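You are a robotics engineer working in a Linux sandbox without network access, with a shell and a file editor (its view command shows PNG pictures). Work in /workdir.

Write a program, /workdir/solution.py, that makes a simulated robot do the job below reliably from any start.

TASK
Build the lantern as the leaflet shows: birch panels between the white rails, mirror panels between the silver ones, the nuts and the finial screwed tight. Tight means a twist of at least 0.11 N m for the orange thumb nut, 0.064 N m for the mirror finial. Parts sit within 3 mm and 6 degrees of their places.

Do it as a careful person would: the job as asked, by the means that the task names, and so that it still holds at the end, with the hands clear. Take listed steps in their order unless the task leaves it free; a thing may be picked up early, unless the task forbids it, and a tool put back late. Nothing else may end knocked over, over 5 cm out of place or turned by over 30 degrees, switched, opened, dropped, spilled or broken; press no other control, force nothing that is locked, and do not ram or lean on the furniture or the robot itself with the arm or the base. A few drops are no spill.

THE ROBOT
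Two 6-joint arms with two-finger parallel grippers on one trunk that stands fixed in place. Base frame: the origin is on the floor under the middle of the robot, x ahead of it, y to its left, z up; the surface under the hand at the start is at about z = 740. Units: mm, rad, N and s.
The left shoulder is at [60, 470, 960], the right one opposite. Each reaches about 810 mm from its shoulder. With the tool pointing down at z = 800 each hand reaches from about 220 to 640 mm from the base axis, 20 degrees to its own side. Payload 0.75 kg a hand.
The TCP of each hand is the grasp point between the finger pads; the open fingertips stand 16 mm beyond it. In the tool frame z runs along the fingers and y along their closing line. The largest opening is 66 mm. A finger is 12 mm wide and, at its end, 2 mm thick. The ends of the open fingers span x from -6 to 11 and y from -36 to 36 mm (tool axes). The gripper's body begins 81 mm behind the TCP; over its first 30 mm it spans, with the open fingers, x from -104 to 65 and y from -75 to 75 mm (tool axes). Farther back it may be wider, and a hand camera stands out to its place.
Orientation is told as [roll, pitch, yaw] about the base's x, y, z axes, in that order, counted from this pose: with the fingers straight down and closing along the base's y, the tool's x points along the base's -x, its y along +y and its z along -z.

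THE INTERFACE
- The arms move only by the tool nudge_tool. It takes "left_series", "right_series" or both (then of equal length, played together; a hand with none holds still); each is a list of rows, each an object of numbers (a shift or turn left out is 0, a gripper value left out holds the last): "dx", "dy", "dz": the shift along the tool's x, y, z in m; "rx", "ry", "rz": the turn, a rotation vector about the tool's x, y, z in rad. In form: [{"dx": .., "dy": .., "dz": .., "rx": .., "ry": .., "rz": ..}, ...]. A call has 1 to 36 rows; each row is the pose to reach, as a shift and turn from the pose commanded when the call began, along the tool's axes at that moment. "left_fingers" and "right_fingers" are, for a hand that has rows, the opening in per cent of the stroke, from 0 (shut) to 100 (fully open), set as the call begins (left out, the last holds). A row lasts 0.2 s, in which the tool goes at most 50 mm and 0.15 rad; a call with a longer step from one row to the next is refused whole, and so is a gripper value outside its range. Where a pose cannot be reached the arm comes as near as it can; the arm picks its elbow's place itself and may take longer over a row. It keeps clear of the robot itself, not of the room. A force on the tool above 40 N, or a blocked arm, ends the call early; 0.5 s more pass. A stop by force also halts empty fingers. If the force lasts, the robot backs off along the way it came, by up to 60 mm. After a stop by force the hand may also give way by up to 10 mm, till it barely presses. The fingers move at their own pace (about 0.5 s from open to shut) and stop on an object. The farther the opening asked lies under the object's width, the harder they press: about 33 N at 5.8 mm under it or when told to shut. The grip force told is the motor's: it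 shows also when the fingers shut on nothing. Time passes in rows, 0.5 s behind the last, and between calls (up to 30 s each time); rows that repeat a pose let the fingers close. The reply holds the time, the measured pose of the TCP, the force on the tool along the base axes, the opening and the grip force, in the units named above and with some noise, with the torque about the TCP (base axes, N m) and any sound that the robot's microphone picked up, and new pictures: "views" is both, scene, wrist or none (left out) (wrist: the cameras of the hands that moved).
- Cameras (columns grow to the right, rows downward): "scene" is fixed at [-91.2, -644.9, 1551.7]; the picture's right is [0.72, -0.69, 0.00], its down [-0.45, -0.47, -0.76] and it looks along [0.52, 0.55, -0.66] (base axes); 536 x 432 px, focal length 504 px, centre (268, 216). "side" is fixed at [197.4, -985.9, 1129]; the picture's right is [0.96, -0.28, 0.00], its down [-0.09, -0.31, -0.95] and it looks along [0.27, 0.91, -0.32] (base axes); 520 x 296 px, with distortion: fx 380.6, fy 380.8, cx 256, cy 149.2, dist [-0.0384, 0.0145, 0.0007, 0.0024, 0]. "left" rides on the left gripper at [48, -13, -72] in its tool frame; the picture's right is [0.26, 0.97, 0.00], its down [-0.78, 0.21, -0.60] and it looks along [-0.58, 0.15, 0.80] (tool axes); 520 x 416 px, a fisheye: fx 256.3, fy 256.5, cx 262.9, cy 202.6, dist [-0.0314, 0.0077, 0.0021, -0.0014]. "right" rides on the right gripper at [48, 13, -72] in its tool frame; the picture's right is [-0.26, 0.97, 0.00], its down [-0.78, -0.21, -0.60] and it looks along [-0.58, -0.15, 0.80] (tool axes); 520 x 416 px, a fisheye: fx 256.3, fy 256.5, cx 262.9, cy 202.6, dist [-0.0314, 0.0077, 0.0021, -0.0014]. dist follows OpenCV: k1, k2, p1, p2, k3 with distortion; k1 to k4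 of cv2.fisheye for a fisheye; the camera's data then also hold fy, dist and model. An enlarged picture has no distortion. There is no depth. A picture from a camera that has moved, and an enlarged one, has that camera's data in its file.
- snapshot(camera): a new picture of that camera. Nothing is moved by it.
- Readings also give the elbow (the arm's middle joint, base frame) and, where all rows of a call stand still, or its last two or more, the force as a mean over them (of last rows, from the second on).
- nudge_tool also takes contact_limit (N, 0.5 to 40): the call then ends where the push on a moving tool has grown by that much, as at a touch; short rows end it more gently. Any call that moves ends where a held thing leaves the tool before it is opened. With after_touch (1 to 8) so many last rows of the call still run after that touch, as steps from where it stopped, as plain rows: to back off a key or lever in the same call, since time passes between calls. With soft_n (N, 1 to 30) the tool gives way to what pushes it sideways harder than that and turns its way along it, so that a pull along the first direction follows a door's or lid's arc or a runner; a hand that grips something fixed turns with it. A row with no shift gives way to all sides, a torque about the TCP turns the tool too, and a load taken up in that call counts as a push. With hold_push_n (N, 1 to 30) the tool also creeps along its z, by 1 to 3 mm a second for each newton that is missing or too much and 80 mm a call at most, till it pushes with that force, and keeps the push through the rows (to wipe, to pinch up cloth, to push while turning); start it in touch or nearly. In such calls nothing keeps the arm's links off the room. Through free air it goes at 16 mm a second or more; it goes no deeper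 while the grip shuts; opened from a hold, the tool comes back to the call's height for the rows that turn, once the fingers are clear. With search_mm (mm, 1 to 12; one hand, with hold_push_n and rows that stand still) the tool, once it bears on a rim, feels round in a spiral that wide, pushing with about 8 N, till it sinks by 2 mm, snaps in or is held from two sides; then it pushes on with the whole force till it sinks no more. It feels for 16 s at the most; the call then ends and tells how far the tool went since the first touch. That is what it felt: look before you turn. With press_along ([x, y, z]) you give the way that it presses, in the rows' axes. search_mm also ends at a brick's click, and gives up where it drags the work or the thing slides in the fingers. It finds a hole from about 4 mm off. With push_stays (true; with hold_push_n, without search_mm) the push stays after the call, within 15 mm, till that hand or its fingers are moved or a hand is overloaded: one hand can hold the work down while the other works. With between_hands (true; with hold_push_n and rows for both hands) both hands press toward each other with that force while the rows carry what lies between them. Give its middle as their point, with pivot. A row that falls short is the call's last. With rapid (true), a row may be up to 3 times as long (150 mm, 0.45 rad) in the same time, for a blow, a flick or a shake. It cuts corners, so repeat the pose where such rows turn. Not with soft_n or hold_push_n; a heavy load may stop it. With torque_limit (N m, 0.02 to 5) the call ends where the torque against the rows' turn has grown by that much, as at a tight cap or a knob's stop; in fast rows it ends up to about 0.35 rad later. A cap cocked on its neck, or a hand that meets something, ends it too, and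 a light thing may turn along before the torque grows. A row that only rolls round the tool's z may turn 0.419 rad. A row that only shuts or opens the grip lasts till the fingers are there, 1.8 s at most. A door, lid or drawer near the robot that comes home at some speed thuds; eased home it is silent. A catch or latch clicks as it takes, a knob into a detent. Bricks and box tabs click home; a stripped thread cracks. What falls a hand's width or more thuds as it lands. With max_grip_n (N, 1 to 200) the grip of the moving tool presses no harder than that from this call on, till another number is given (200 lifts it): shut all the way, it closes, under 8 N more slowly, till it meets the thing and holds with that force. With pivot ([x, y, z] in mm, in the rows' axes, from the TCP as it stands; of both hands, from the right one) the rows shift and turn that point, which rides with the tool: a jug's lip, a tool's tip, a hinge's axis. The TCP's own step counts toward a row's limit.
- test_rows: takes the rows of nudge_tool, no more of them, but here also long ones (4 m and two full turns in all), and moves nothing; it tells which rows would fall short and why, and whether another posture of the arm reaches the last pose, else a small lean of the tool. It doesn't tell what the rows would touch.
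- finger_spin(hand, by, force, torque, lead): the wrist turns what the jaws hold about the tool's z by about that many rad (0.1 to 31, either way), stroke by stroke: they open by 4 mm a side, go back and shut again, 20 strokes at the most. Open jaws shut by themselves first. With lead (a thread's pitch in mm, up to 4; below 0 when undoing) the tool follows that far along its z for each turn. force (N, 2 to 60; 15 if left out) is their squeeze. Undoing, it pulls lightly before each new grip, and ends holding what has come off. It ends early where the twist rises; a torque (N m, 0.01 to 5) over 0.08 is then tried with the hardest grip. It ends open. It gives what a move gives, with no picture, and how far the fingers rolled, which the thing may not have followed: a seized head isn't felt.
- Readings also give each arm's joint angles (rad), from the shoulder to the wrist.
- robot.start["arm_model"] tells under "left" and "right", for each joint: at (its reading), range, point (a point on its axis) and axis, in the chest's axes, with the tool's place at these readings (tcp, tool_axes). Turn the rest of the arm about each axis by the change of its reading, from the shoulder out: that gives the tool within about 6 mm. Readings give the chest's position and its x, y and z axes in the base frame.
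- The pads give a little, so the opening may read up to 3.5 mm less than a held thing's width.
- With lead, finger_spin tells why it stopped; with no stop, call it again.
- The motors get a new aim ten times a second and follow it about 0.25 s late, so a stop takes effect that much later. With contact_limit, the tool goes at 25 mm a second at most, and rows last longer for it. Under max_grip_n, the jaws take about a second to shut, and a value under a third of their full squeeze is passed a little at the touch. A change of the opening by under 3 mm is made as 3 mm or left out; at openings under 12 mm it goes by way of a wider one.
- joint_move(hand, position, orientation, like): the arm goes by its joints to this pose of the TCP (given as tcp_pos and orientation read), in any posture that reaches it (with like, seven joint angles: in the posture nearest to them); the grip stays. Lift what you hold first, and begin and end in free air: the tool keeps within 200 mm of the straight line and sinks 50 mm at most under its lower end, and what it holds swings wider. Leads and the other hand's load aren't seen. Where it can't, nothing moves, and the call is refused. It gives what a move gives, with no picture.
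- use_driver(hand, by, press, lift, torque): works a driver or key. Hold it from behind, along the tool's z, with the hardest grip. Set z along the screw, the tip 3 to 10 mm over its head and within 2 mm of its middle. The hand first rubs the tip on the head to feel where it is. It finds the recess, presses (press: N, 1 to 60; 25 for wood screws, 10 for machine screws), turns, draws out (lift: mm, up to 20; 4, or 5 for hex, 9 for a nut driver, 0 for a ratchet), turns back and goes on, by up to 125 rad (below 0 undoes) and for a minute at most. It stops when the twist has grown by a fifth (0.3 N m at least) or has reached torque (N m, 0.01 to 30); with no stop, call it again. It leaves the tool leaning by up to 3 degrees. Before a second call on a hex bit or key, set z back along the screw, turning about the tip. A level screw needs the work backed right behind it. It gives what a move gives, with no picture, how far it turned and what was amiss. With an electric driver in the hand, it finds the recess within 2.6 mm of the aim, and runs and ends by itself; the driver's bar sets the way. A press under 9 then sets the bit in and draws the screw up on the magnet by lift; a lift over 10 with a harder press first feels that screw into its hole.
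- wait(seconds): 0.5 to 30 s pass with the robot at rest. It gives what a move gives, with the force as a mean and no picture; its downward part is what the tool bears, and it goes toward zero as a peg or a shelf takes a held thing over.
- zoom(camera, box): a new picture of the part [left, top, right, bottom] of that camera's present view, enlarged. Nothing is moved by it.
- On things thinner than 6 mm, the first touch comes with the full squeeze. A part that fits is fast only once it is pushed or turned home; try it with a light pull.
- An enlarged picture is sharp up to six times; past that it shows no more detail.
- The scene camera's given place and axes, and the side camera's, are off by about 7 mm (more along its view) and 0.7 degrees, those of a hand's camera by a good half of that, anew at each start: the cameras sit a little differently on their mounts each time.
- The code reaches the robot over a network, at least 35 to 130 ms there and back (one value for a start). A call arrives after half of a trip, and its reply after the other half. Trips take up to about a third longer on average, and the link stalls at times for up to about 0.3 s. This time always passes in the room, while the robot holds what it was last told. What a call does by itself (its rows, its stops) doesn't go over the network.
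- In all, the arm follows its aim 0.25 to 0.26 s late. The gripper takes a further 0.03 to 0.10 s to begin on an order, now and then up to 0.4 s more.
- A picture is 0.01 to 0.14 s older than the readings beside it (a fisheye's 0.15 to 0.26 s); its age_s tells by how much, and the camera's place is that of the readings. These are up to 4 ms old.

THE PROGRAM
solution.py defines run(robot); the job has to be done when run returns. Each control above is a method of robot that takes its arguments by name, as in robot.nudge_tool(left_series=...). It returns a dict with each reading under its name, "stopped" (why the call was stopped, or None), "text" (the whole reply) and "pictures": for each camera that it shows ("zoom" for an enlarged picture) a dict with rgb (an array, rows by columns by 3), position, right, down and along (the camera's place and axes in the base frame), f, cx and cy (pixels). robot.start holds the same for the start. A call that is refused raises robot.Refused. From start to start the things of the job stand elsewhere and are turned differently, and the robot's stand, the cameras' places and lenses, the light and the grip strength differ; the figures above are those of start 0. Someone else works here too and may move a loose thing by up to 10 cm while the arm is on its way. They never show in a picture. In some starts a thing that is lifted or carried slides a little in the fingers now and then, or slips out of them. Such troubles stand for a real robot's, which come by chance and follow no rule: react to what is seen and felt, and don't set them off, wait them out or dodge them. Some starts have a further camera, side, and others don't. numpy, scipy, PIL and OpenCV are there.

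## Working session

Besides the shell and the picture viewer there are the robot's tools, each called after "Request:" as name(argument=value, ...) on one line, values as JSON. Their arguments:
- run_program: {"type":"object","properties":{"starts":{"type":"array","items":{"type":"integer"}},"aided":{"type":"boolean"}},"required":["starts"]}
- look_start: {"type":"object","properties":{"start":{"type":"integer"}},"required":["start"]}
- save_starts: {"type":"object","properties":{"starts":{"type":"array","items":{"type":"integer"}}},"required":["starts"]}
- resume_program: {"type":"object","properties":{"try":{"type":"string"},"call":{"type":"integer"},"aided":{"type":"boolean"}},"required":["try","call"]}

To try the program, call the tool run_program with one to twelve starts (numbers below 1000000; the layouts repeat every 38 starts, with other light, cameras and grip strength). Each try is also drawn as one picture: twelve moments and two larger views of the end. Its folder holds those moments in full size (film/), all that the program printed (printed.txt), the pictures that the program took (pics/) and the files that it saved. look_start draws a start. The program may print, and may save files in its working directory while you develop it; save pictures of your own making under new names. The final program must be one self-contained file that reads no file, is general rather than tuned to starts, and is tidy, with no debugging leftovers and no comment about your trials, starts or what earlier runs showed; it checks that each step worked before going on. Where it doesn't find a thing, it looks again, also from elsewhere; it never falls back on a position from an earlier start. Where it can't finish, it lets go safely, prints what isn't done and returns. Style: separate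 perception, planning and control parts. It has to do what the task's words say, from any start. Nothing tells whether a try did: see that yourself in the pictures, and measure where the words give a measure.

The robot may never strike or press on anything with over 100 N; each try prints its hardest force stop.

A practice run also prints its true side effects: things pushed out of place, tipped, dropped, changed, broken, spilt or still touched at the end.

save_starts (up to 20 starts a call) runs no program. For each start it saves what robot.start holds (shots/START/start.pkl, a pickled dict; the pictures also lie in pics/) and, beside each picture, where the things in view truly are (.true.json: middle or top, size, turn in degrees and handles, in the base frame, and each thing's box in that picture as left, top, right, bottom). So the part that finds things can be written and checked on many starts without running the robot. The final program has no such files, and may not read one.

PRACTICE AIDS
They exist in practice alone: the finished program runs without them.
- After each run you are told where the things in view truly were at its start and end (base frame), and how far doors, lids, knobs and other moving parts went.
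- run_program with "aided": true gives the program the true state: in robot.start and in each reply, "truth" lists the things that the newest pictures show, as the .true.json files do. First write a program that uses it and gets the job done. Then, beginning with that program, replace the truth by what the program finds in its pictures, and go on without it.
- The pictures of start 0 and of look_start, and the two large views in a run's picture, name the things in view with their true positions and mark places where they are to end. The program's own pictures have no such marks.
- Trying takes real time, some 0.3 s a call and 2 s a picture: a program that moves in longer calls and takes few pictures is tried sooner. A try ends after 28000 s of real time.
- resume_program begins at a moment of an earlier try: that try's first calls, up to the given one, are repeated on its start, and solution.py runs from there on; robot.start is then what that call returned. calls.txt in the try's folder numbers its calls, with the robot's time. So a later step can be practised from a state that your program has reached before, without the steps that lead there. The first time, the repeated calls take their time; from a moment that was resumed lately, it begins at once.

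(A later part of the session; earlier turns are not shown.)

```bash
cd /workdir && cat src/d_kit.py src/e_vision.py
```

```text
# ======================================================================
# Models: the kit
#
# A part's axes have their origin in the middle of its underside. The base's
# are the world's: side k faces k * 60 degrees, and rod k stands 30 degrees
# further on. The even rods are the long, threaded ones.
# ======================================================================

SCALE = 1.008
PLATE_RADIUS, PLATE_TOP = 83. * SCALE, 14.
RAILS = np.array([(49.59, 53.37), (58.52, 62.32)]) * SCALE
SLOT = RAILS.mean()
RAIL_HALF, RAIL_TOP = 20.97 * SCALE, 14 + 11.5 * SCALE
RING, RING_TOP = np.array([21.98, 25.9]) * SCALE, 14 + 8.73 * SCALE
ROD_CIRCLE, ROD_RADIUS = 64.61 * SCALE, 3.
ROD_TOPS = (14 + 111.2 * SCALE, 14 + 50.46 * SCALE) * 3
RODS = corners(6, ROD_CIRCLE, 0., 30 * DEG)


class Model:
    """A thing's shape: convex bodies, lasting edges, and upright cylinders whose outlines show."""

    def __init__(self, hulls, edges, cylinders=()):
        self.solids = Solids.of(hulls) if hulls else None
        self.skin = np.vstack([surface(h) for h in hulls]) if hulls else None
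        self.lasting, self.cylinders = np.vstack(edges), cylinders

    def edges(self, eye):
        return np.vstack([self.lasting] + [flanks(eye, **cylinder) for cylinder in self.cylinders])


class Assembly:
    """Things at their poses, as one model."""

    def __init__(self, things):
        self.things, self.solids = things, Solids.join([thing.solids for thing in things])

    def edges(self, eye):
        return np.vstack([moved(thing.kind.edges(apply(inverse(thing.pose), eye)), thing.pose) for thing in self.things])


def rail_hulls(side):
    return [apply(turn_z(side * 60 * DEG), box(rail, (-RAIL_HALF, RAIL_HALF), (PLATE_TOP, RAIL_TOP)))
            for rail in RAILS]


def rod_outline(rod, low=PLATE_TOP + 12, high=None):
    return dict(radius=ROD_RADIUS, low=low, high=high or ROD_TOPS[rod] - 2, centre=RODS[rod, :2], step=6.)


def base_model(rods):
    hulls = [prism(6, PLATE_RADIUS, 0, PLATE_TOP, 30 * DEG), prism(12, RING[1], PLATE_TOP, RING_TOP)]
    edges = [circle(-RING[0], RING_TOP, 1, 36), circle(RING[1], RING_TOP, 1, 36),
             polygon(corners(6, PLATE_RADIUS, PLATE_TOP, 30 * DEG), step=6.)]
    for side in range(6):
        hulls += rail_hulls(side)
        for near, far in RAILS:
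            top = np.array([(near, -RAIL_HALF), (far, -RAIL_HALF), (far, RAIL_HALF), (near, RAIL_HALF)])
            edges.append(moved(polygon(np.c_[top, [RAIL_TOP] * 4], 1, 5.), turn_z(side * 60 * DEG)))
        if rods:
            hulls.append(prism(6, ROD_RADIUS, PLATE_TOP, ROD_TOPS[side]) + RODS[side])
    return Model(hulls, edges, [rod_outline(rod) for rod in range(6) if rods])


BASE, BARE_BASE = base_model(rods=True), base_model(rods=False)

Grasp = namedtuple("Grasp", "tool width cost")
# A way for a part to rest on a level top: its pose there, the outline by which it is searched for,
# and how many turns about the vertical leave it alike (0: any).
Rest = namedtuple("Rest", "pose outline folds")
# A thread: its pitch, the degrees from where it catches to its seat, the twist that it needs, the grip for that.
Thread = namedtuple("Thread", "pitch turn twist grip")


class Kind(Model):
    """A kind of part: its shape, the turns about its axis that leave it alike, and how to hold it.

    Its first edges, and the others at their height, are its outline as it stands. A part that may
    topple has the sizes of its `body` along x, y and z. Unless it is alike at both ends, it has a
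    `top_mark`: points where it looks lighter in red than at the same points of the other end.
    """

    def __init__(self, name, shape, folds, grasps, body=None, top_mark=None, thread=None):
        super().__init__(*shape)
        self.name, self.folds, self.top_mark, self.thread = name, folds, top_mark, thread
        self.grasps = sorted(grasps, key=lambda grasp: grasp.cost)
        self.height, self.radius = self.skin[:, 2].max(), np.hypot(*self.skin[:, :2].T).max()
        self.turns = [turn_z(2 * np.pi * k / (folds or 24)) for k in range(folds or 24)]
        self.rests = [Rest(np.eye(4), self.lasting[self.lasting[:, 2] == self.lasting[0, 2]], folds)]
        self.lying_turns = [np.eye(4), turn_z(np.pi)]
        if body:
            thick, wide, long = body
            self.end_for_end = shift(z=long) @ turn_y(np.pi)
            outline = polygon(rectangle(long / 2, wide / 2, thick if folds else thick / 2), count=16)
            self.rests.append(Rest(shift(z=thick / 2) @ turn_y(np.pi / 2) @ shift(z=-long / 2), outline, 2))
            if top_mark is None:
                self.lying_turns += [self.end_for_end @ turn for turn in self.lying_turns]


def grasps_at(point, width, azimuths=(0,), tilts=range(0, 71, 10), floor=1.5, cost=0.):
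    """Grasps with the pads at a point, or as much higher as keeps the fingertips over a floor."""
    for azimuth, tilt, roll in itertools.product(azimuths, tilts, (0, 180)):
        tool = shift(*point) @ lean(azimuth * DEG, tilt * DEG, roll * DEG) @ shift(*-PAD)
        lift = max(0., floor - apply(tool, FINGER.points)[:, 2].min())
        yield Grasp(shift(z=lift) @ tool, width, cost + min(5., abs(tilt - 15) / 30 + (tilt / 55) ** 4) + roll / 150)


def lying_grasps(z, width, depth, tilts=(85, 100, 115), cost=0.):
    """Grasps for a part that lies on its side, with the fingertips `depth` beyond its axis."""
    for grasp in grasps_at((0, 0, z), width, tilts=tilts, floor=-np.inf, cost=cost):
        yield grasp._replace(tool=shift(x=depth - apply(grasp.tool, FINGER.points)[:, 0].max()) @ grasp.tool)


def rectangle(x, y, z):
    return np.array([(-x, -y, z), (x, -y, z), (x, y, z), (-x, y, z)], float)


def uprights(points, low, high, step):
    return [line((x, y, low), (x, y, high), (x, y, 0), 0, step) for x, y, _ in points]


def candle_kind():
    radius, top = 22., 52.4
    shape = ([prism(24, radius, 0, top), prism(6, 5.5, top, 74)], [circle(radius, top, 0, 36), circle(radius, 0, 0, 36)],
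             [dict(radius=radius, low=2, high=top - 2)])
    grasps = [*grasps_at((0, 0, 36), 2 * radius), *grasps_at((0, 0, 45), 2 * radius, cost=0.5),
              *lying_grasps(26, 2 * radius, 12.)]
    return Kind("candle", shape, 0, grasps, (2 * radius, 2 * radius, top), box((0,), (-1, 0, 1), (61, 64, 67)))


def post_kind():
    radius, top = 8., 94.5
    shape = ([prism(16, radius, 0, top)], [circle(radius, top, 1), circle(-3.2, top, 1, 16), circle(radius, 0)],
             [dict(radius=radius, low=2, high=top - 2)])
    grasps = [*grasps_at((0, 0, 70), 2 * radius), *grasps_at((0, 0, 82), 2 * radius, cost=0.8),
              *lying_grasps(45, 2 * radius, 6.5), *lying_grasps(20, 2 * radius, 6.5, cost=0.5)]
    return Kind("post", shape, 0, grasps, (2 * radius, 2 * radius, top))


def panel_kind(name, top_mark=None):
    """A panel is held by its faces, the nearer its corner the less gladly; lying flat, by its edges."""
    thick, half, top = 2.45, 22.9, 93.
    edges = [polygon(rectangle(thick, half, top), 1), polygon(rectangle(thick, half, 0))]
    edges += uprights(rectangle(thick, half, 0), 0, top, 4.)
    spots = ((0, 75, 0., range(0, 41, 10)), (0, 82, 0.6, range(0, 51, 10)), (12, 82, 1.2, range(0, 51, 10)),
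             (0, 89, 2., range(40, 66, 5)), (12, 89, 2.5, range(40, 66, 5)),
             (0, 92, 4., (60, 65, 70)), (-6, 92, 4., (60, 65, 70)), (-11, 93, 4.5, (55, 60, 65)),
             (-15, 94, 5.5, (55, 60, 65)))
    grasps = [grasp for way in (1, -1) for along, z, cost, tilts in spots
              for grasp in grasps_at((0, way * along, z), 2 * thick, (90 * way,), tilts, cost=cost)]
    for z, cost in ((62, 0.), (76, 0.7), (46, 0.7), (25, 1.2)):
        grasps += lying_grasps(z, 2 * half, thick + 1.5, (55, 65, 75, 90, 110), cost)
    shape = [box((-thick, thick), (-half, half), (0, top))], edges
    return Kind(name, shape, 2, grasps, (2 * thick, 2 * half, top), top_mark)


def frame_kind():
    top = 8.2
    outer, inner = corners(6, 83.2, 0, 30 * DEG), corners(6, 43.9, 0, 30 * DEG)
    hulls = [np.vstack([ring[[k - 1, k]] + [0, 0, z] for ring in (outer, inner) for z in (0, top)]) for k in range(6)]
    edges = [polygon(ring + [0, 0, z], step=5., hole=ring is inner) for ring in (outer, inner) for z in (top, 0)]
    edges += [moved(circle(-3.8, top, 0, 12), shift(*rod)) for rod in RODS[::2]]
    grasps = [grasp for side in (0, 60) for grasp in
              grasps_at(apply(turn_z(side * DEG), (55, 0, 0)), 34., (side + 90, side - 90), range(0, 51, 10), 1.2)]
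    return Kind("frame", (hulls, edges), 3, grasps)


def roof_kind():
    eaves, ridge = corners(6, 52.1, 8.5, 30 * DEG), corners(6, 13.9, 28.6, 30 * DEG)
    knob, knob_top = 11.8, 39.8
    hulls = [np.vstack([eaves, eaves - [0, 0, 3], ridge]), prism(6, 43., 0, 5.5, 30 * DEG),
             prism(16, knob, 28.6, knob_top), prism(6, 3., knob_top, 48.5)]
    edges = [polygon(eaves, step=5.), circle(knob, knob_top)]
    edges += [line(low, high, np.cross((0, 0, 1), low), 0, 5.) for low, high in zip(eaves, ridge)]
    return Kind("roof", (hulls, edges, [dict(radius=knob, low=30, high=39)]), 6,
                grasps_at((0, 0, 0), 2 * knob, (0, 15, 30, 45), floor=30.))


def nut_kind():
    radius, top = 10.75, 14.5
    shape = ([np.vstack([prism(24, radius, 0, top), corners(12, 4.5, 20.5)])],
             [circle(radius, top, 0, 36), circle(radius, 0, 0, 36)], [dict(radius=radius, low=1, high=top - 1, step=2.)])
    grasps = grasps_at((0, 0, 0), 21., tilts=(0, 10, 20, 30, 35, 40, 45, 50, 60, 70), floor=2.)
    grasps = [*grasps, *lying_grasps(7, 21., 8.)]
    return Kind("nut", shape, 0, grasps, (2 * radius, 2 * radius, top), box((0,), (-2, 0, 2), (18, 19)),
                Thread(1., 2130, 0.11, FULL_GRIP))


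def finial_kind():
    half, top = 12.2, 23.
    edges = [polygon(rectangle(half, half, top), step=2.), polygon(rectangle(12, 12, 0), step=6.)]
    edges += uprights(rectangle(12, 12, 0), 0, top, 3.)
    return Kind("finial", ([box((-half, half), (-half, half), (0, top))], edges), 4, grasps_at((0, 0, 9), 24., floor=3.),
                thread=Thread(0.8, 2130, 0.064, 8.))


CANDLE, POST, FRAME, ROOF, NUT, FINIAL = (make() for make in
                                          (candle_kind, post_kind, frame_kind, roof_kind, nut_kind, finial_kind))
BIRCH, MIRROR = panel_kind("birch panel", box((-1, 1), range(-20, 21, 5), (91,))), panel_kind("mirror panel")
PANELS = (BIRCH, MIRROR)
HOLDER_TOP = 10.5
HOLDER = Model([box((-10, 10), (-23, 23), (0, HOLDER_TOP))], [polygon(rectangle(10, 23, HOLDER_TOP))])
PEG = Model([prism(8, 4.5, 0, 21)], [circle(4.5, 21)])
# What keeps a part upright on the mat, and stays there.
STANDS = {POST: PEG, BIRCH: HOLDER, MIRROR: HOLDER}
KIT = {CANDLE: 1, POST: 6, BIRCH: 3, MIRROR: 3, FRAME: 1, NUT: 3, ROOF: 1, FINIAL: 1}

FLOOR = 15.8
POST_TOP = FLOOR + 94.8
FRAME_TOP = POST_TOP + 8.5
ROOF_FOOT = FRAME_TOP - 5.5
KNOB_TOP, STUD_TOP = ROOF_FOOT + 39.8, ROOF_FOOT + 48.5

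# A place for a part: its pose there, the turns that do as well, and the way out as steps aside (along
# the part's x) and up. If something takes the part in, `mouth` is the height of the part's underside
# where the two first meet. `skews` are the angles by which a hand may stand askew there, and `drops`
# the heights from which the part may slide the rest of the way by itself. `on` is the kind of part
# that carries the place, if that isn't the base, and `cost` what it costs to leave a part there for a while.
Place = namedtuple("Place", "kind pose turns way mouth skews drops on cost", defaults=[None, (0.,), (0.,), None, 2.])
SLOT_WAY = [(0, RAIL_TOP - FLOOR + 10), (15, RAIL_TOP - FLOOR + 10), (15, POST_TOP - FLOOR + 16)]


def seat(kind, pose, mouth, over=24., on=None):
    return Place(kind, pose, kind.turns, [(0, mouth - pose[2, 3] + over)], mouth, on=on)


def slot(kind, side):
    """A panel comes down beside the two posts and then goes in between them."""
    pose = turn_z(side * 60 * DEG) @ shift(SLOT, 0, FLOOR)
    return Place(kind, pose, kind.turns, SLOT_WAY, RAIL_TOP, drops=(0., 3., 6., 7.))


def leaflet(white_sides):
    """The leaflet's steps in their order, each a list of places."""
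    return [[seat(CANDLE, shift(z=FLOOR), RING_TOP, over=55.)],
            [seat(POST, shift(*RODS[rod, :2], FLOOR), ROD_TOPS[rod]) for rod in range(6)],
            [slot(BIRCH, side) for side in range(6) if side in white_sides],
            [slot(MIRROR, side) for side in range(6) if side not in white_sides],
            [seat(FRAME, shift(z=POST_TOP), ROD_TOPS[0])],
            [seat(NUT, shift(*RODS[rod, :2], FRAME_TOP), ROD_TOPS[rod]) for rod in (0, 2, 4)],
            [seat(ROOF, shift(z=ROOF_FOOT), FRAME_TOP, over=32., on=FRAME)],
            [seat(FINIAL, shift(z=KNOB_TOP), STUD_TOP, on=ROOF)]]


# ======================================================================
# Perception: pictures, and fitting a model's edges to them
# ======================================================================

class View:
    """A picture with its camera's pose, that pose's covariance and what may hide things in it."""

    FISHEYE_EDGE = 1.03

    def __init__(self, picture, pose=None, cov=None, blockers=None):
        self.rgb = cv2.GaussianBlur(picture["rgb"].astype(np.float32), (0, 0), 0.7)
        self.focal = np.array([picture["f"], picture.get("fy", picture["f"])])
        self.centre = np.array([picture["cx"], picture["cy"]]) - 0.5
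        self.bend = picture["dist"] if picture.get("model") == "fisheye" else None
        self.pose, self.cov, self.blockers = pose, cov, blockers

    @property
    def eye(self):
        return self.pose[:3, 3]

    def among(self, *solids):
        """The same view with more that may hide things."""
        view = copy.copy(self)
        view.blockers = Solids.join([self.blockers, *solids])
        return view

    def pixels(self, local):
        """Where points given in the camera's axes lie in the picture."""
        if self.bend is None:
            return local[..., :2] / np.maximum(local[..., 2:], 1e-3) * self.focal + self.centre
        radius = np.maximum(np.hypot(local[..., 0], local[..., 1]), 1e-9)
        angle = np.arctan2(radius, local[..., 2])
        bent = angle * np.polyval([*self.bend[3::-1], 1.], angle ** 2)
        return local[..., :2] * (bent / radius)[..., None] * self.focal + self.centre

    def covers(self, pixels, margin=4):
        size = np.array(self.rgb.shape[1::-1])
        inside = ((pixels > margin) & (pixels < size - 1 - margin)).all(-1)
        if self.bend is not None:
            inside &= np.linalg.norm((pixels - self.centre) / self.focal, axis=-1) < self.FISHEYE_EDGE
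        return inside

    def sample(self, pixels):
        pixels = np.clip(pixels, -9, 9999).astype(np.float32)
        return cv2.remap(self.rgb, pixels[..., 0], pixels[..., 1], cv2.INTER_LINEAR,
                         borderMode=cv2.BORDER_REPLICATE)

    def sees(self, points):
        seen = self.covers(self.pixels(apply(inverse(self.pose), points)))
        if self.blockers is not None and seen.any():
            seen[seen] = ~self.blockers.hide(self.eye, points[seen])
        return seen

    def colours(self, points):
        """The colours at those of the points that are in sight."""
        points = points[self.sees(points)]
        if not len(points):
            return np.zeros((0, 3))
        return self.sample(self.pixels(apply(inverse(self.pose), points))[None])[0]


class Trace:
    """How strong an edge there is along the normal of each of a model's edge points."""

    STEP = 0.5

    def __init__(self, view, pose, edges, cov, least=2.):
        to_camera = inverse(view.pose) @ pose
        local, turn = apply(to_camera, edges[:, :3]), to_camera[:3, :3]
        self.pixels = view.pixels(local)
        rates = np.stack([view.pixels(local + 0.01 * axis) - self.pixels for axis in turn.T], 2) / 0.01
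        along = np.einsum("nij,nj->ni", rates, edges[:, 3:6])
        along /= np.linalg.norm(along, axis=1, keepdims=True) + 1e-9
        normal = along[:, ::-1] * [1, -1]
        normal *= np.where(np.einsum("ni,nij,nj->n", normal, rates, edges[:, 6:9]) < 0, -1, 1)[:, None]
        slope = np.einsum("ni,nij->nj", normal, rates)
        self.normal = normal
        self.jacobian = np.c_[slope, np.cross(edges[:, :3], slope)]
        self.scale = np.median(np.linalg.norm(slope, axis=1))
        deviation = np.sqrt(np.einsum("ni,ij,nj->n", self.jacobian, cov, self.jacobian))
        self.reach = float(np.clip(3 * np.percentile(deviation, 90), least, 60))
        steps = np.arange(-np.ceil(self.reach) - 1.5, np.ceil(self.reach) + 1.6, self.STEP)
        spots = self.pixels[:, None] + steps[:, None] * normal[:, None]
        colours = sum(view.sample(spots + aside * along[:, None]) for aside in (-1.5, 0, 1.5)) / 3
        drop, shade = colours[:, :-2] - colours[:, 2:], edges[:, 9:]
        contrast = np.where(shade == 0, np.sqrt((drop ** 2).mean(2)), drop @ np.float32([.5, .3, .2]) * shade)
        brightness = colours[:, 1:-1].mean(2)
        self.strength = np.maximum(contrast, 0) * np.sqrt(150 / (brightness + 30))
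        self.offsets = steps[1:-1]

    def appeal(self, blur):
        """Between 0 and 1 for each point and offset: is there an edge about here?"""
        score = self.strength ** 2 / (self.strength ** 2 + 7. ** 2)
        width = max(1, int(blur / self.STEP))
        score = gaussian_filter1d(maximum_filter(score, (1, width)), blur / self.STEP / 2, axis=1)
        return score - score.mean(1, keepdims=True)

    def nearest(self):
        """The offset and the weight of the most likely edge for each point."""
        left, middle, right = self.strength[:, :-2], self.strength[:, 1:-1], self.strength[:, 2:]
        peaks = (middle >= left) & (middle > right) & (middle > 2.5)
        offsets = self.offsets[1:-1]
        score = np.where(peaks, np.sqrt(middle) * np.exp(-0.5 * (offsets / (0.7 * self.reach)) ** 2), 0)
        best = np.arange(len(score)), score.argmax(1)
        curve = np.minimum(left[best] - 2 * middle[best] + right[best], -1e-6)
        offset = offsets[best[1]] + np.clip(0.5 * (left[best] - right[best]) / curve, -1, 1) * self.STEP
        return offset, np.where(score[best] > 0, np.minimum(middle[best] / 12, 1), 0)


# `match` is the share of a model's edge points in sight that met an edge, `worst` that share among
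# the edges of the direction that did worst, and `count` the number of those points.
Fit = namedtuple("Fit", "pose cov information match worst count")


def visible_edges(model, pose, view):
    eye = apply(inverse(pose), view.eye)
    edges = model.edges(eye)
    if model.solids is not None:
        edges = edges[~model.solids.grown(-0.4).hide(eye, edges[:, :3])]
    return edges[view.sees(apply(pose, edges[:, :3]))]


def best_twist(traces, cov):
    """The twist under which the edges are best met, by a sampling search that narrows down."""
    random = np.random.default_rng(0)
    prior = np.linalg.inv(cov)
    mean, scatter = np.zeros(6), cov * 1.5
    for share in (5, 7, 10, 14, 20):
        twists = mean + random.standard_normal((500, 6)) @ np.linalg.cholesky(scatter).T
        twists[0] = mean
        score = -0.5 * np.einsum("ni,ij,nj->n", twists, prior, twists)
        for trace in traces:
            appeal = trace.appeal(max(1.5, trace.reach / share))
            columns = np.rint((trace.jacobian @ twists.T - trace.offsets[0]) / trace.STEP).astype(int)
            columns = np.clip(columns, 0, appeal.shape[1] - 1)
            score += 0.4 * np.take_along_axis(appeal, columns, 1).sum(0)
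        best = twists[np.argsort(-score)[:25]]
        mean, scatter = best[:8].mean(0), np.cov(best.T) * 1.3 + scatter * 0.08
    return mean


def worst_share(normals, met):
    weights = (normals @ corners(12, 1., 0.)[:6, :2].T) ** 4
    return (met @ weights / (weights.sum(0) + 1e-9)).min()


def fit(model, guess, cov, views):
    """The pose near a guess at which a model's edges lie best on the views' edges.

    Each view's camera may be off by its own covariance.
    """
    prior = np.linalg.inv(cov)
    shown = [(view, visible_edges(model, guess, view)) for view in views]
    shown = [(view, edges) for view, edges in shown if len(edges) >= 6]
    if not shown:
        return Fit(guess, cov, np.zeros((6, 6)), 0., 0., 0)
    doubts = [carry(inverse(guess) @ view.pose, view.cov) + spread(1e-3, 1e-4) for view, _ in shown]
    traces = [Trace(view, guess, edges, cov + doubt, 4.) for (view, edges), doubt in zip(shown, doubts)]
    pose = guess @ from_twist(best_twist(traces, cov))
    widest = max(trace.reach for trace in traces)
    own = [np.zeros(6) for _ in shown]
    for round_, reach in enumerate((np.clip(widest / 5, 3.5, 8), 3.5, 2.5, 2.)):
        if round_ in (0, 2):
            sights = [visible_edges(model, pose, view) for view, _ in shown]
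        found = []
        for index, (view, _) in enumerate(shown):
            if len(sights[index]):
                trace = Trace(view, pose @ from_twist(own[index]), sights[index], np.zeros((6, 6)), reach)
                offset, weight = trace.nearest()
                found.append((index, trace, offset + trace.jacobian @ own[index], weight))
        step, away = np.zeros(6), to_twist(inverse(guess) @ pose)
        for tolerance in (reach / 2, reach / 3, reach / 4):
            information, pull, couplings = np.zeros((6, 6)), np.zeros(6), []
            for index, trace, offset, weight in found:
                noise = max(tolerance, 0.5, 0.12 * trace.scale)
                rest = offset - trace.jacobian @ (step + own[index])
                weighted = trace.jacobian.T * (0.3 * weight / noise ** 2 / (1 + (rest / noise) ** 2 / 2) ** 2)
                hessian, gradient = weighted @ trace.jacobian, weighted @ offset
                gain = np.linalg.inv(hessian + np.linalg.inv(doubts[index]))
                information += hessian - hessian @ gain @ hessian
                pull += gradient - hessian @ gain @ gradient
                couplings.append((index, gain @ gradient, gain @ hessian))
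            step = np.linalg.solve(information + prior, pull - prior @ away)
            for index, alone, shared in couplings:
                own[index] = alone - shared @ step
        pose = pose @ from_twist(step)
    met = [(weight > 0.25) & (np.abs(offset - trace.jacobian @ (step + own[index])) < max(0.9, 0.25 * trace.scale))
           for index, trace, offset, weight in found]
    if not met:
        return Fit(guess, cov, np.zeros((6, 6)), 0., 0., 0)
    worst = np.mean([worst_share(trace.normal, hits) for (_, trace, _, _), hits in zip(found, met)])
    met, information = np.concatenate(met), (information + information.T) / 2
    return Fit(pose, np.linalg.inv(information + prior), information, met.mean(), worst, len(met))


def better(first, second):
    """The first of two fits, unless the second is clearly better."""
    return second if second.match > first.match + 0.04 and second.count > 0.6 * first.count else first


def fit_again(first, model, guesses, cov, views):
    return better(first, max((fit(model, guess, cov, views) for guess in guesses), key=lambda result: result.match))
```

```bash
cd /workdir && cat src/f_calibration.py src/g_finding.py
```

```text
# ======================================================================
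# Perception: where the hands and their cameras truly are
# ======================================================================

class Calibration:
    """Links the joints' readings to the world, whose axes are those of the lantern's base.

    For each arm it holds the readings' offsets, how far the links sag under their weight and
    how the camera sits; and it holds where the base stands. All follow by least squares from
    pictures of the base and of the fingers.
    """

    SAG = np.array([0., -0.8e-3, 0., 0., 0., 0.])
    ARM_DOUBT = np.r_[[0.06] * 6, 1e-5, 1e-3, 1.5e-3, 4e-3, 4e-3, 1e-5, [5.] * 3, [0.5 * DEG] * 3]
    BASE_DOUBT = np.array([60., 60., 4., 10 * DEG])
    BASE_SLIP = np.array([0.7, 0.7, 0., 0.3 * DEG])
    JOINT_NOISE = 0.8e-3

    def __init__(self, base):
        arm = np.r_[np.zeros(6), self.SAG, np.zeros(6)]
        self.start = np.r_[arm, arm, base[:3, 3], heading(base[:2, 0])]
        self.prior = np.diag(np.r_[self.ARM_DOUBT, self.ARM_DOUBT, self.BASE_DOUBT] ** -2.)
        self.base_sights, self.finger_sights = [], []
        self._adopt(self.start.copy(), np.linalg.inv(self.prior))

    def _adopt(self, values, cov):
        self.values, self.cov = values, cov
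        self.root = inverse(shift(*values[36:39]) @ turn_z(values[39]))
        self.mount = {side: camera_mount(side) @ from_twist(values[self._slots(side)][12:]) for side in SIDES}

    @staticmethod
    def _slots(side):
        return slice(0, 18) if side == "left" else slice(18, 36)

    def _error(self, side, q):
        values = self.values[self._slots(side)]
        return values[:6] + values[6:12] * weight_torques(side, q)

    def tool(self, side, q):
        return self.root @ forward(side, q + self._error(side, q))

    def camera(self, side, q):
        return self.tool(side, q) @ self.mount[side]

    def shoulder(self, side):
        return apply(self.root, SHOULDER[side])

    def readings(self, side, tool):
        """The joints' readings with which the tool truly is at a pose; None if there are none."""
        true = backward(side, inverse(self.root) @ tool)
        if true is None:
            return None
        return true - self._error(side, true - self.values[self._slots(side)][:6])

    def _linearised(self, side, q):
        """The camera's pose, how its twist follows the values, and the noise of that twist."""
        camera = self.camera(side, q)
        joints = adjoint(inverse(self.mount[side])) @ jacobian(side, q + self._error(side, q))
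        slopes = np.zeros((6, len(self.values)))
        slopes[:, self._slots(side)] = np.c_[joints, joints * weight_torques(side, q), np.eye(6)]
        to_camera = adjoint(inverse(camera))
        slopes[:, 36:39] = -to_camera[:, :3] @ self.root[:3, :3]
        slopes[:, 39] = -to_camera[:, 5]
        return camera, slopes, joints @ joints.T * self.JOINT_NOISE ** 2 + spread(0.15, 0.03)

    def camera_cov(self, side, q):
        _, slopes, noise = self._linearised(side, q)
        return slopes @ self.cov @ slopes.T + noise

    def saw_base(self, side, q, camera, information):
        """Takes in a camera's pose in the world, with the information of its twist."""
        self.base_sights.append((side, q, camera, information))
        self.solve()

    def saw_fingers(self, side, mount, information):
        self.finger_sights.append((side, mount, information))
        self.solve()

    def allow_slip(self):
        """Sums up what was seen so far, and allows that the base has since slipped in its nest."""
        self.cov[36:, 36:] += np.diag(self.BASE_SLIP ** 2)
        self.start, self.prior = self.values.copy(), np.linalg.inv(self.cov)
        self.base_sights, self.finger_sights = [], []

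    def solve(self):
        for _ in range(6):
            hessian, gradient = self.prior.copy(), self.prior @ (self.start - self.values)
            terms = []
            for side, q, seen, information in self.base_sights:
                camera, slopes, noise = self._linearised(side, q)
                terms.append((to_twist(inverse(camera) @ seen), slopes, information, noise))
            for side, seen, information in self.finger_sights:
                slopes = np.zeros((6, len(self.values)))
                slopes[:, self._slots(side)][:, 12:] = np.eye(6)
                terms.append((to_twist(inverse(self.mount[side]) @ seen), slopes, information, spread(0.1, 0.1)))
            for miss, slopes, information, noise in terms:
                weight = np.linalg.solve(np.eye(6) + information @ noise, information)
                unexplained = np.linalg.solve(np.eye(6) + weight @ slopes @ self.cov @ slopes.T, weight)
                weight = weight / (1 + miss @ unexplained @ miss / 30)
                hessian += slopes.T @ weight @ slopes
                gradient += slopes.T @ weight @ miss
            step = np.linalg.solve(hessian, gradient)
            self._adopt(self.values + step, np.linalg.inv(hessian))
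            if step @ hessian @ step < 4:
                break


# ======================================================================
# Perception: finding things
# ======================================================================

# The mat, the table beside it, and two heights for what has fallen on something.
FALL_LEVELS = (0., -10., 7., 15.)


def upright(pose):
    return pose[2, 2] > 0.999


def toppled(pose):
    return pose[2, 2] < 0.7


def rests_flat(kind, pose):
    """Whether a part stands or lies flat on the mat."""
    return np.abs(pose[2, :3]).max() > 0.999 and abs(apply(pose, kind.skin)[:, 2].min()) < 2.5


def may_overhang(kind):
    """Whether a part is so wide that it may lie aslant over the mat's edge."""
    return kind.radius > 40


def overhead(view, height, xs, ys):
    """A view redrawn as a map of a level plane, x along the rows, and where that map is valid."""
    size = len(ys), len(xs)
    xs, ys = (cv2.resize(axis[None], (len(axis) // 4, 1))[0] for axis in (xs, ys))
    points = np.stack(np.broadcast_arrays(xs[:, None], ys[None, :], float(height)), -1)
    pixels = view.pixels(apply(inverse(view.pose), points))
    seen = view.sees(points.reshape(-1, 3)).reshape(points.shape[:2])
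    return view.sample(cv2.resize(pixels, size)), cv2.resize(cv2.erode(seen.astype(np.uint8), None), size) > 0


def base_candidates(view, level):
    """Poses at which the base's bright rails and ring seem to lie, the likeliest first."""
    step = 1.5
    grid = np.arange(-300, 300, step)
    xs, ys = grid + view.eye[0], grid + view.eye[1]
    colours, valid = overhead(view, level + RAIL_TOP, xs, ys)
    ridges = cv2.morphologyEx(colours.min(2), cv2.MORPH_TOPHAT, np.ones((7, 7), np.uint8)) * valid
    ridges = cv2.GaussianBlur(np.sqrt(ridges), (0, 0), 1.)
    mean, square = (cv2.blur(image, (97, 97))[48:-48, 48:-48] for image in (ridges, ridges ** 2))
    contrast = np.sqrt(np.maximum(square - mean ** 2, 0) + 1)
    x, y = np.mgrid[-48:49, -48:49] * step
    found = []
    for scale, yaw in itertools.product((0.88, 0.94, 1., 1.06, 1.12), np.arange(-30, 30, 6) * DEG):
        radius, angle = np.hypot(x, y) / scale, (np.arctan2(y, x) - yaw + 30 * DEG) % (60 * DEG) - 30 * DEG
        out, along = radius * np.cos(angle), np.abs(radius * np.sin(angle))
        shape = (radius > RING[0]) & (radius < RING[1])
        for near, far in RAILS:
            shape |= (out > near) & (out < far) & (along < RAIL_HALF)
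        shape = cv2.GaussianBlur(shape.astype(np.float32), (0, 0), 1.)
        scores = cv2.matchTemplate(ridges, shape / shape.std(), cv2.TM_CCOEFF) / contrast
        row, column = np.unravel_index(scores.argmax(), scores.shape)
        middle = np.array([xs[row + 48], ys[column + 48], level + RAIL_TOP])
        found.append((scores.max(), shift(*view.eye + (middle - view.eye) / scale - [0, 0, RAIL_TOP]) @ turn_z(yaw)))
    return [pose for _, pose in sorted(found, key=lambda entry: -entry[0])[:4]]


def find_base(view, level):
    """The base's pose in a view whose camera pose is only roughly known; None if it isn't seen."""
    fits = [fit(BARE_BASE, pose, spread((2, 2, 8), (5, 5, 3)), [view]) for pose in base_candidates(view, level)]
    best = max(fits, key=lambda result: result.match * result.count)
    best = fit(BARE_BASE, best.pose, spread((1, 1, 4), 2), [view])
    return best.pose if best.match > 0.5 and best.count > 150 else None


def long_rods_swapped(views):
    """Whether the long rods stand where the model has the short ones."""
    evidence = np.zeros(2)
    for view, rod in itertools.product(views, range(6)):
        edges = flanks(view.eye, **rod_outline(rod, ROD_TOPS[1] + 6, ROD_TOPS[0] - 2))
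        edges = edges[view.sees(edges[:, :3])]
        if len(edges):
            appeal = Trace(view, np.eye(4), edges, np.zeros((6, 6)), 8.).appeal(2.)
            evidence[rod % 2] += appeal[:, appeal.shape[1] // 2].sum()
    return evidence[1] > evidence[0]


def white_sides(views):
    """The three sides with white rails: their flanks are light, the silver ones mirror the dark plate."""
    shades = [[], []]
    for view, side in itertools.product(views, range(6)):
        eye = apply(turn_z(-side * 60 * DEG), view.eye)
        face, out = (RAILS[1, 1], 1) if eye[0] > SLOT else (RAILS[0, 0], -1)
        if abs(eye[0] - face) > 0.3 * eye[2]:
            spots = box([face + 0.5 * out], np.linspace(-15, 15, 7), [(PLATE_TOP + RAIL_TOP) / 2])
            shades[side % 2] += list(view.colours(apply(turn_z(side * 60 * DEG), spots)).mean(1))
    return list(range(int(np.median(shades[1]) > np.median(shades[0])), 6, 2))


def find_mount(side, pictures):
    """How a hand's camera sits, from the open fingers' outline in several of its pictures."""
    still = dict(pictures[0], rgb=np.mean([picture["rgb"] for picture in pictures], axis=0))
    view = View(still, camera_mount(side), np.zeros((6, 6)))
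    outline = Model([], [finger_edges(STROKE)])
    fits = [fit(outline, shift(z=depth), spread((4, 3, 3), 0.5), [view]) for depth in (-9, -3, 3, 9)]
    best = fit(outline, max(fits, key=lambda result: result.match).pose, spread(1.5, 0.5), [view])
    if best.match < 0.6:
        return None
    mount = inverse(best.pose) @ view.pose
    return mount, adjoint(mount).T @ best.information @ adjoint(mount)


def edge_maps(views, height, xs, ys):
    """The edges at a height, as the views agree on them: maps of their direction and of twice it."""
    maps, cover = np.zeros((4, len(xs), len(ys)), np.float32), 0.3
    for view in views:
        colours, valid = overhead(view, height, xs, ys)
        along_x, along_y = (cv2.Sobel(np.sqrt(colours), cv2.CV_32F, *order) / 10 for order in ((0, 1), (1, 0)))
        steepness = (view.eye[2] - height) / np.sqrt((xs[:, None] - view.eye[0]) ** 2 + (ys - view.eye[1]) ** 2 + 1e4)
        weight = (valid * np.minimum(steepness, 1.5) ** 2).astype(np.float32)
        xx, yy, xy = (np.einsum("ijk,ijk->ij", *pair) for pair in
                      ((along_x, along_x), (along_y, along_y), (along_x, along_y)))
        size = xx + yy + 0.25
        maps[:2] += np.array([along_x @ [1, 1, 1], along_y @ [1, 1, 1]]) * (weight / np.sqrt(3 * size))
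        maps[2:] += np.array([xx - yy, 2 * xy]) * (weight / size)
        cover = cover + weight
    return maps / cover


def outline_scores(maps, outline, step):
    """How well an outline lies on the maps' edges with its origin at each spot."""
    half = int(np.abs(outline[:, :2]).max() / step) + 2
    cells = np.rint(outline[:, :2] / step).astype(int).T + half
    outward, shade = np.arctan2(outline[:, 7], outline[:, 6]), outline[:, 9]
    wanted = np.array([-shade * np.cos(outward), -shade * np.sin(outward),
                       (shade == 0) * np.cos(2 * outward), (shade == 0) * np.sin(2 * outward)])
    kernels = np.zeros((4, 2 * half + 1, 2 * half + 1), np.float32)
    np.add.at(kernels, (slice(None), *cells), wanted / len(outline))
    return sum(cv2.filter2D(plane, -1, kernel, borderType=cv2.BORDER_CONSTANT)
               for plane, kernel in zip(maps, kernels) if kernel.any())


def candidates(rest, level, views, region, count):
    """Spots within the bounds of some points at which a part may rest, with scores, the best first."""
    radius = np.hypot(*rest.outline[:, :2].T).max()
    step = 1.25 if radius < 40 else 2.
    xs, ys = (np.arange(low - radius, high + radius, step) for low, high in zip(region.min(0)[:2], region.max(0)[:2]))
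    maps = edge_maps(views, level + rest.outline[0, 2], xs, ys)
    best, best_yaw = np.full(maps.shape[1:], -1., np.float32), np.zeros(maps.shape[1:], np.float32)
    for yaw in np.arange(0, 2 * np.pi / rest.folds, 2 * step / radius) if rest.folds else [0.]:
        scores = outline_scores(maps, moved(rest.outline, turn_z(yaw)), step)
        best_yaw[scores > best] = yaw
        best = np.maximum(best, scores)
    cells = zip(*np.nonzero((best == maximum_filter(best, 17)) & (best > 0.2)))
    return [(best[row, column], shift(xs[row], ys[column], level) @ turn_z(best_yaw[row, column]))
            for row, column in sorted(cells, key=lambda cell: -best[cell])[:count]]


def resting_cov(kind, pose, doubt, flat):
    """How far a resting part may be off a pose: by `doubt` mm aside and, unless it rests `flat`, up and aslant."""
    points = apply(pose, kind.skin)
    low, high = points.min(0), points.max(0)
    rise, tilt = (0.6, 0.3) if flat else (3., 3.)
    cov = spread((doubt, doubt, rise), (tilt, tilt, 2 * doubt / (high - low)[:2].max() / DEG))
    return carry(inverse(pose) @ shift(*(low + high)[:2] / 2, low[2]), cov)


def fit_resting(kind, guess, views, doubt, flat):
    """Fits a resting part to the three nearest of the views that have it in sight."""
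    points = apply(guess, kind.lasting[:, :3])
    near = sorted(views, key=lambda view: np.linalg.norm(view.eye - points.mean(0)))
    near = list(itertools.islice((view for view in near if view.sees(points).mean() > 0.7), 3))
    return fit(kind, guess, resting_cov(kind, guess, doubt, flat), near)


def find_parts(kind, views, region, count, levels):
    """Likely poses of parts of a kind, each with a merit between 0 and 2.

    A part stands on the mat, unless levels are given to which it may have fallen.
    """
    found = []
    for rest, level in itertools.product(kind.rests, levels) if levels else [(kind.rests[0], 0.)]:
        for score, spot in candidates(rest, level, views, region, count + 2 if levels else 3 * count + 3):
            result = fit_resting(kind, spot @ rest.pose, views, 1.5, flat=level <= 0)
            if may_overhang(kind) and result.match < 0.7:
                result = better(result, fit_resting(kind, spot @ rest.pose, views, 2., flat=False))
            note('cand', kind.name, level, rest.pose[2, 2], score, result.match, result.worst, result.pose[:3, 3]) if levels and score + result.match > .8 else None
            if result.match > 0.42 and (result.worst > 0.3 or upright(rest.pose)):
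                spot = result.pose @ inverse(rest.pose)
                pose = levelled(spot, level) @ rest.pose if level <= 0 and upright(spot) else result.pose
                found.append((score + result.match - 0.1 * (level != 0), pose))
    return found


def whiteness(panel, views):
    """The share of a panel's faces that looks white: much of a birch panel's, little of a mirror's."""
    shares = []
    for view in views:
        eye = apply(inverse(panel), view.eye)
        spots = box([2.5 * np.sign(eye[0])], np.linspace(-18, 18, 7), np.linspace(30, 85, 8))
        colours = view.colours(apply(panel, spots))
        if abs(eye[0]) > 0.12 * np.linalg.norm(eye) and len(colours) > 20:
            shares.append(((colours.min(1) > 0.8 * colours.max(1)) & (colours.min(1) > 70)).mean())
    return np.median(shares) if shares else 0.3


def panel_seen(pose, views, wanted):
    """The kind of a panel. One that lies may mirror the white ceiling, so it is what is still wanted."""
    if not upright(pose) and not (wanted[BIRCH] and wanted[MIRROR]):
        return BIRCH if wanted[BIRCH] else MIRROR
    return BIRCH if whiteness(pose, views) > 0.6 else MIRROR


def right_way_round(kind, pose, views):
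    """A lying part's pose, turned end for end if its top is at the other end."""
    if kind.top_mark is None or abs(pose[2, 2]) > 0.7:
        return pose
    near = sorted(views, key=lambda view: np.linalg.norm((view.eye - pose[:3, 3])[:2]))[:3]

    def red(either):
        colours = [view.colours(apply(either, kind.top_mark)) for view in near]
        return np.median(np.vstack(colours + [np.zeros(3)])[:, 0])

    return max((pose, pose @ kind.end_for_end), key=red)


def find_things(views, region, wanted, known, levels):
    """The parts in a region, as pairs of kind and pose: at most the wanted numbers.

    They are taken by their merit, and none may run into another or into the known solids. The finial
    needs less merit, as its sides mirror the mat.
    """
    counts = Counter()
    for kind, count in wanted.items():
        counts[BIRCH if kind in PANELS else kind] += count
    found = [(merit, kind, pose) for kind, count in counts.items()
             for merit, pose in find_parts(kind, views, region, count, levels)]
    things, left = [], Counter(wanted)
    for merit, kind, pose in sorted(found, key=lambda entry: -entry[0]):
        if kind in PANELS:
            kind = panel_seen(pose, views, left)
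        note("found", kind.name, merit, pose[:3, 3], pose[2, 2], left[kind], known.distance(apply(pose, kind.skin)).min())
        over_middle = apply(pose, kind.solids.balls[0, :3]) + box((0,), (0,), (0, 5, 10))
        clear = (known.distance(apply(pose, kind.skin)).min() > (-3.5 if levels else -1)
                 and known.distance(over_middle).min() > 1)
        if clear and left[kind] > 0 and merit > (0.88 if kind is FINIAL else 1.05):
            things.append((kind, right_way_round(kind, pose, views)))
            known = Solids.join([known, Solids.of([apply(pose, kind.skin)])])
            left[kind] -= 1
    return things


def fit_seen(kind, guess, view):
    """Fits a resting part as one camera sees it: the camera's own error goes into the part's pose."""
    exact = copy.copy(view)
    exact.cov = spread(0.05, 0.02)
    own = carry(inverse(guess) @ view.pose, view.cov)
    result = fit(kind, guess, own + resting_cov(kind, guess, 3., rests_flat(kind, guess)), [exact])
    if result.match < 0.7:
        cov = own + resting_cov(kind, guess, 3., rests_flat(kind, guess) and not may_overhang(kind))
        result = fit_again(result, kind, [shift(*aside) @ guess for aside in corners(6, 6., 0.)], cov, [exact])
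    return result


def fit_held(kind, tool, in_hand, views):
    """Fits a part that a hand holds; it may have slid down in the fingers."""
    guess, pads = tool @ in_hand, inverse(in_hand) @ shift(*PAD)
    result = fit(kind, guess, carry(pads, spread((1.8, 0.8, 1.8), (1.5, 2.5, 1.5))), views)
    slid = [shift(z=-drop) @ guess for drop in (-5, 0, 6, 12, 18)]
    return fit_again(result, kind, slid, carry(pads, spread((3, 1, 3), (1.5, 5, 1.5))), views)


def fit_placed(kind, guess, views):
    """Fits a part that was put in a place; it may have stuck higher up."""
    cov = spread((1, 1, 2), 1.5)
    result = fit(kind, guess, cov, views)
    if result.match < 0.7:
        result = fit_again(result, kind, [shift(z=rise) @ guess for rise in (0, 5, 10, 15)], 3 * cov, views)
    return result
```

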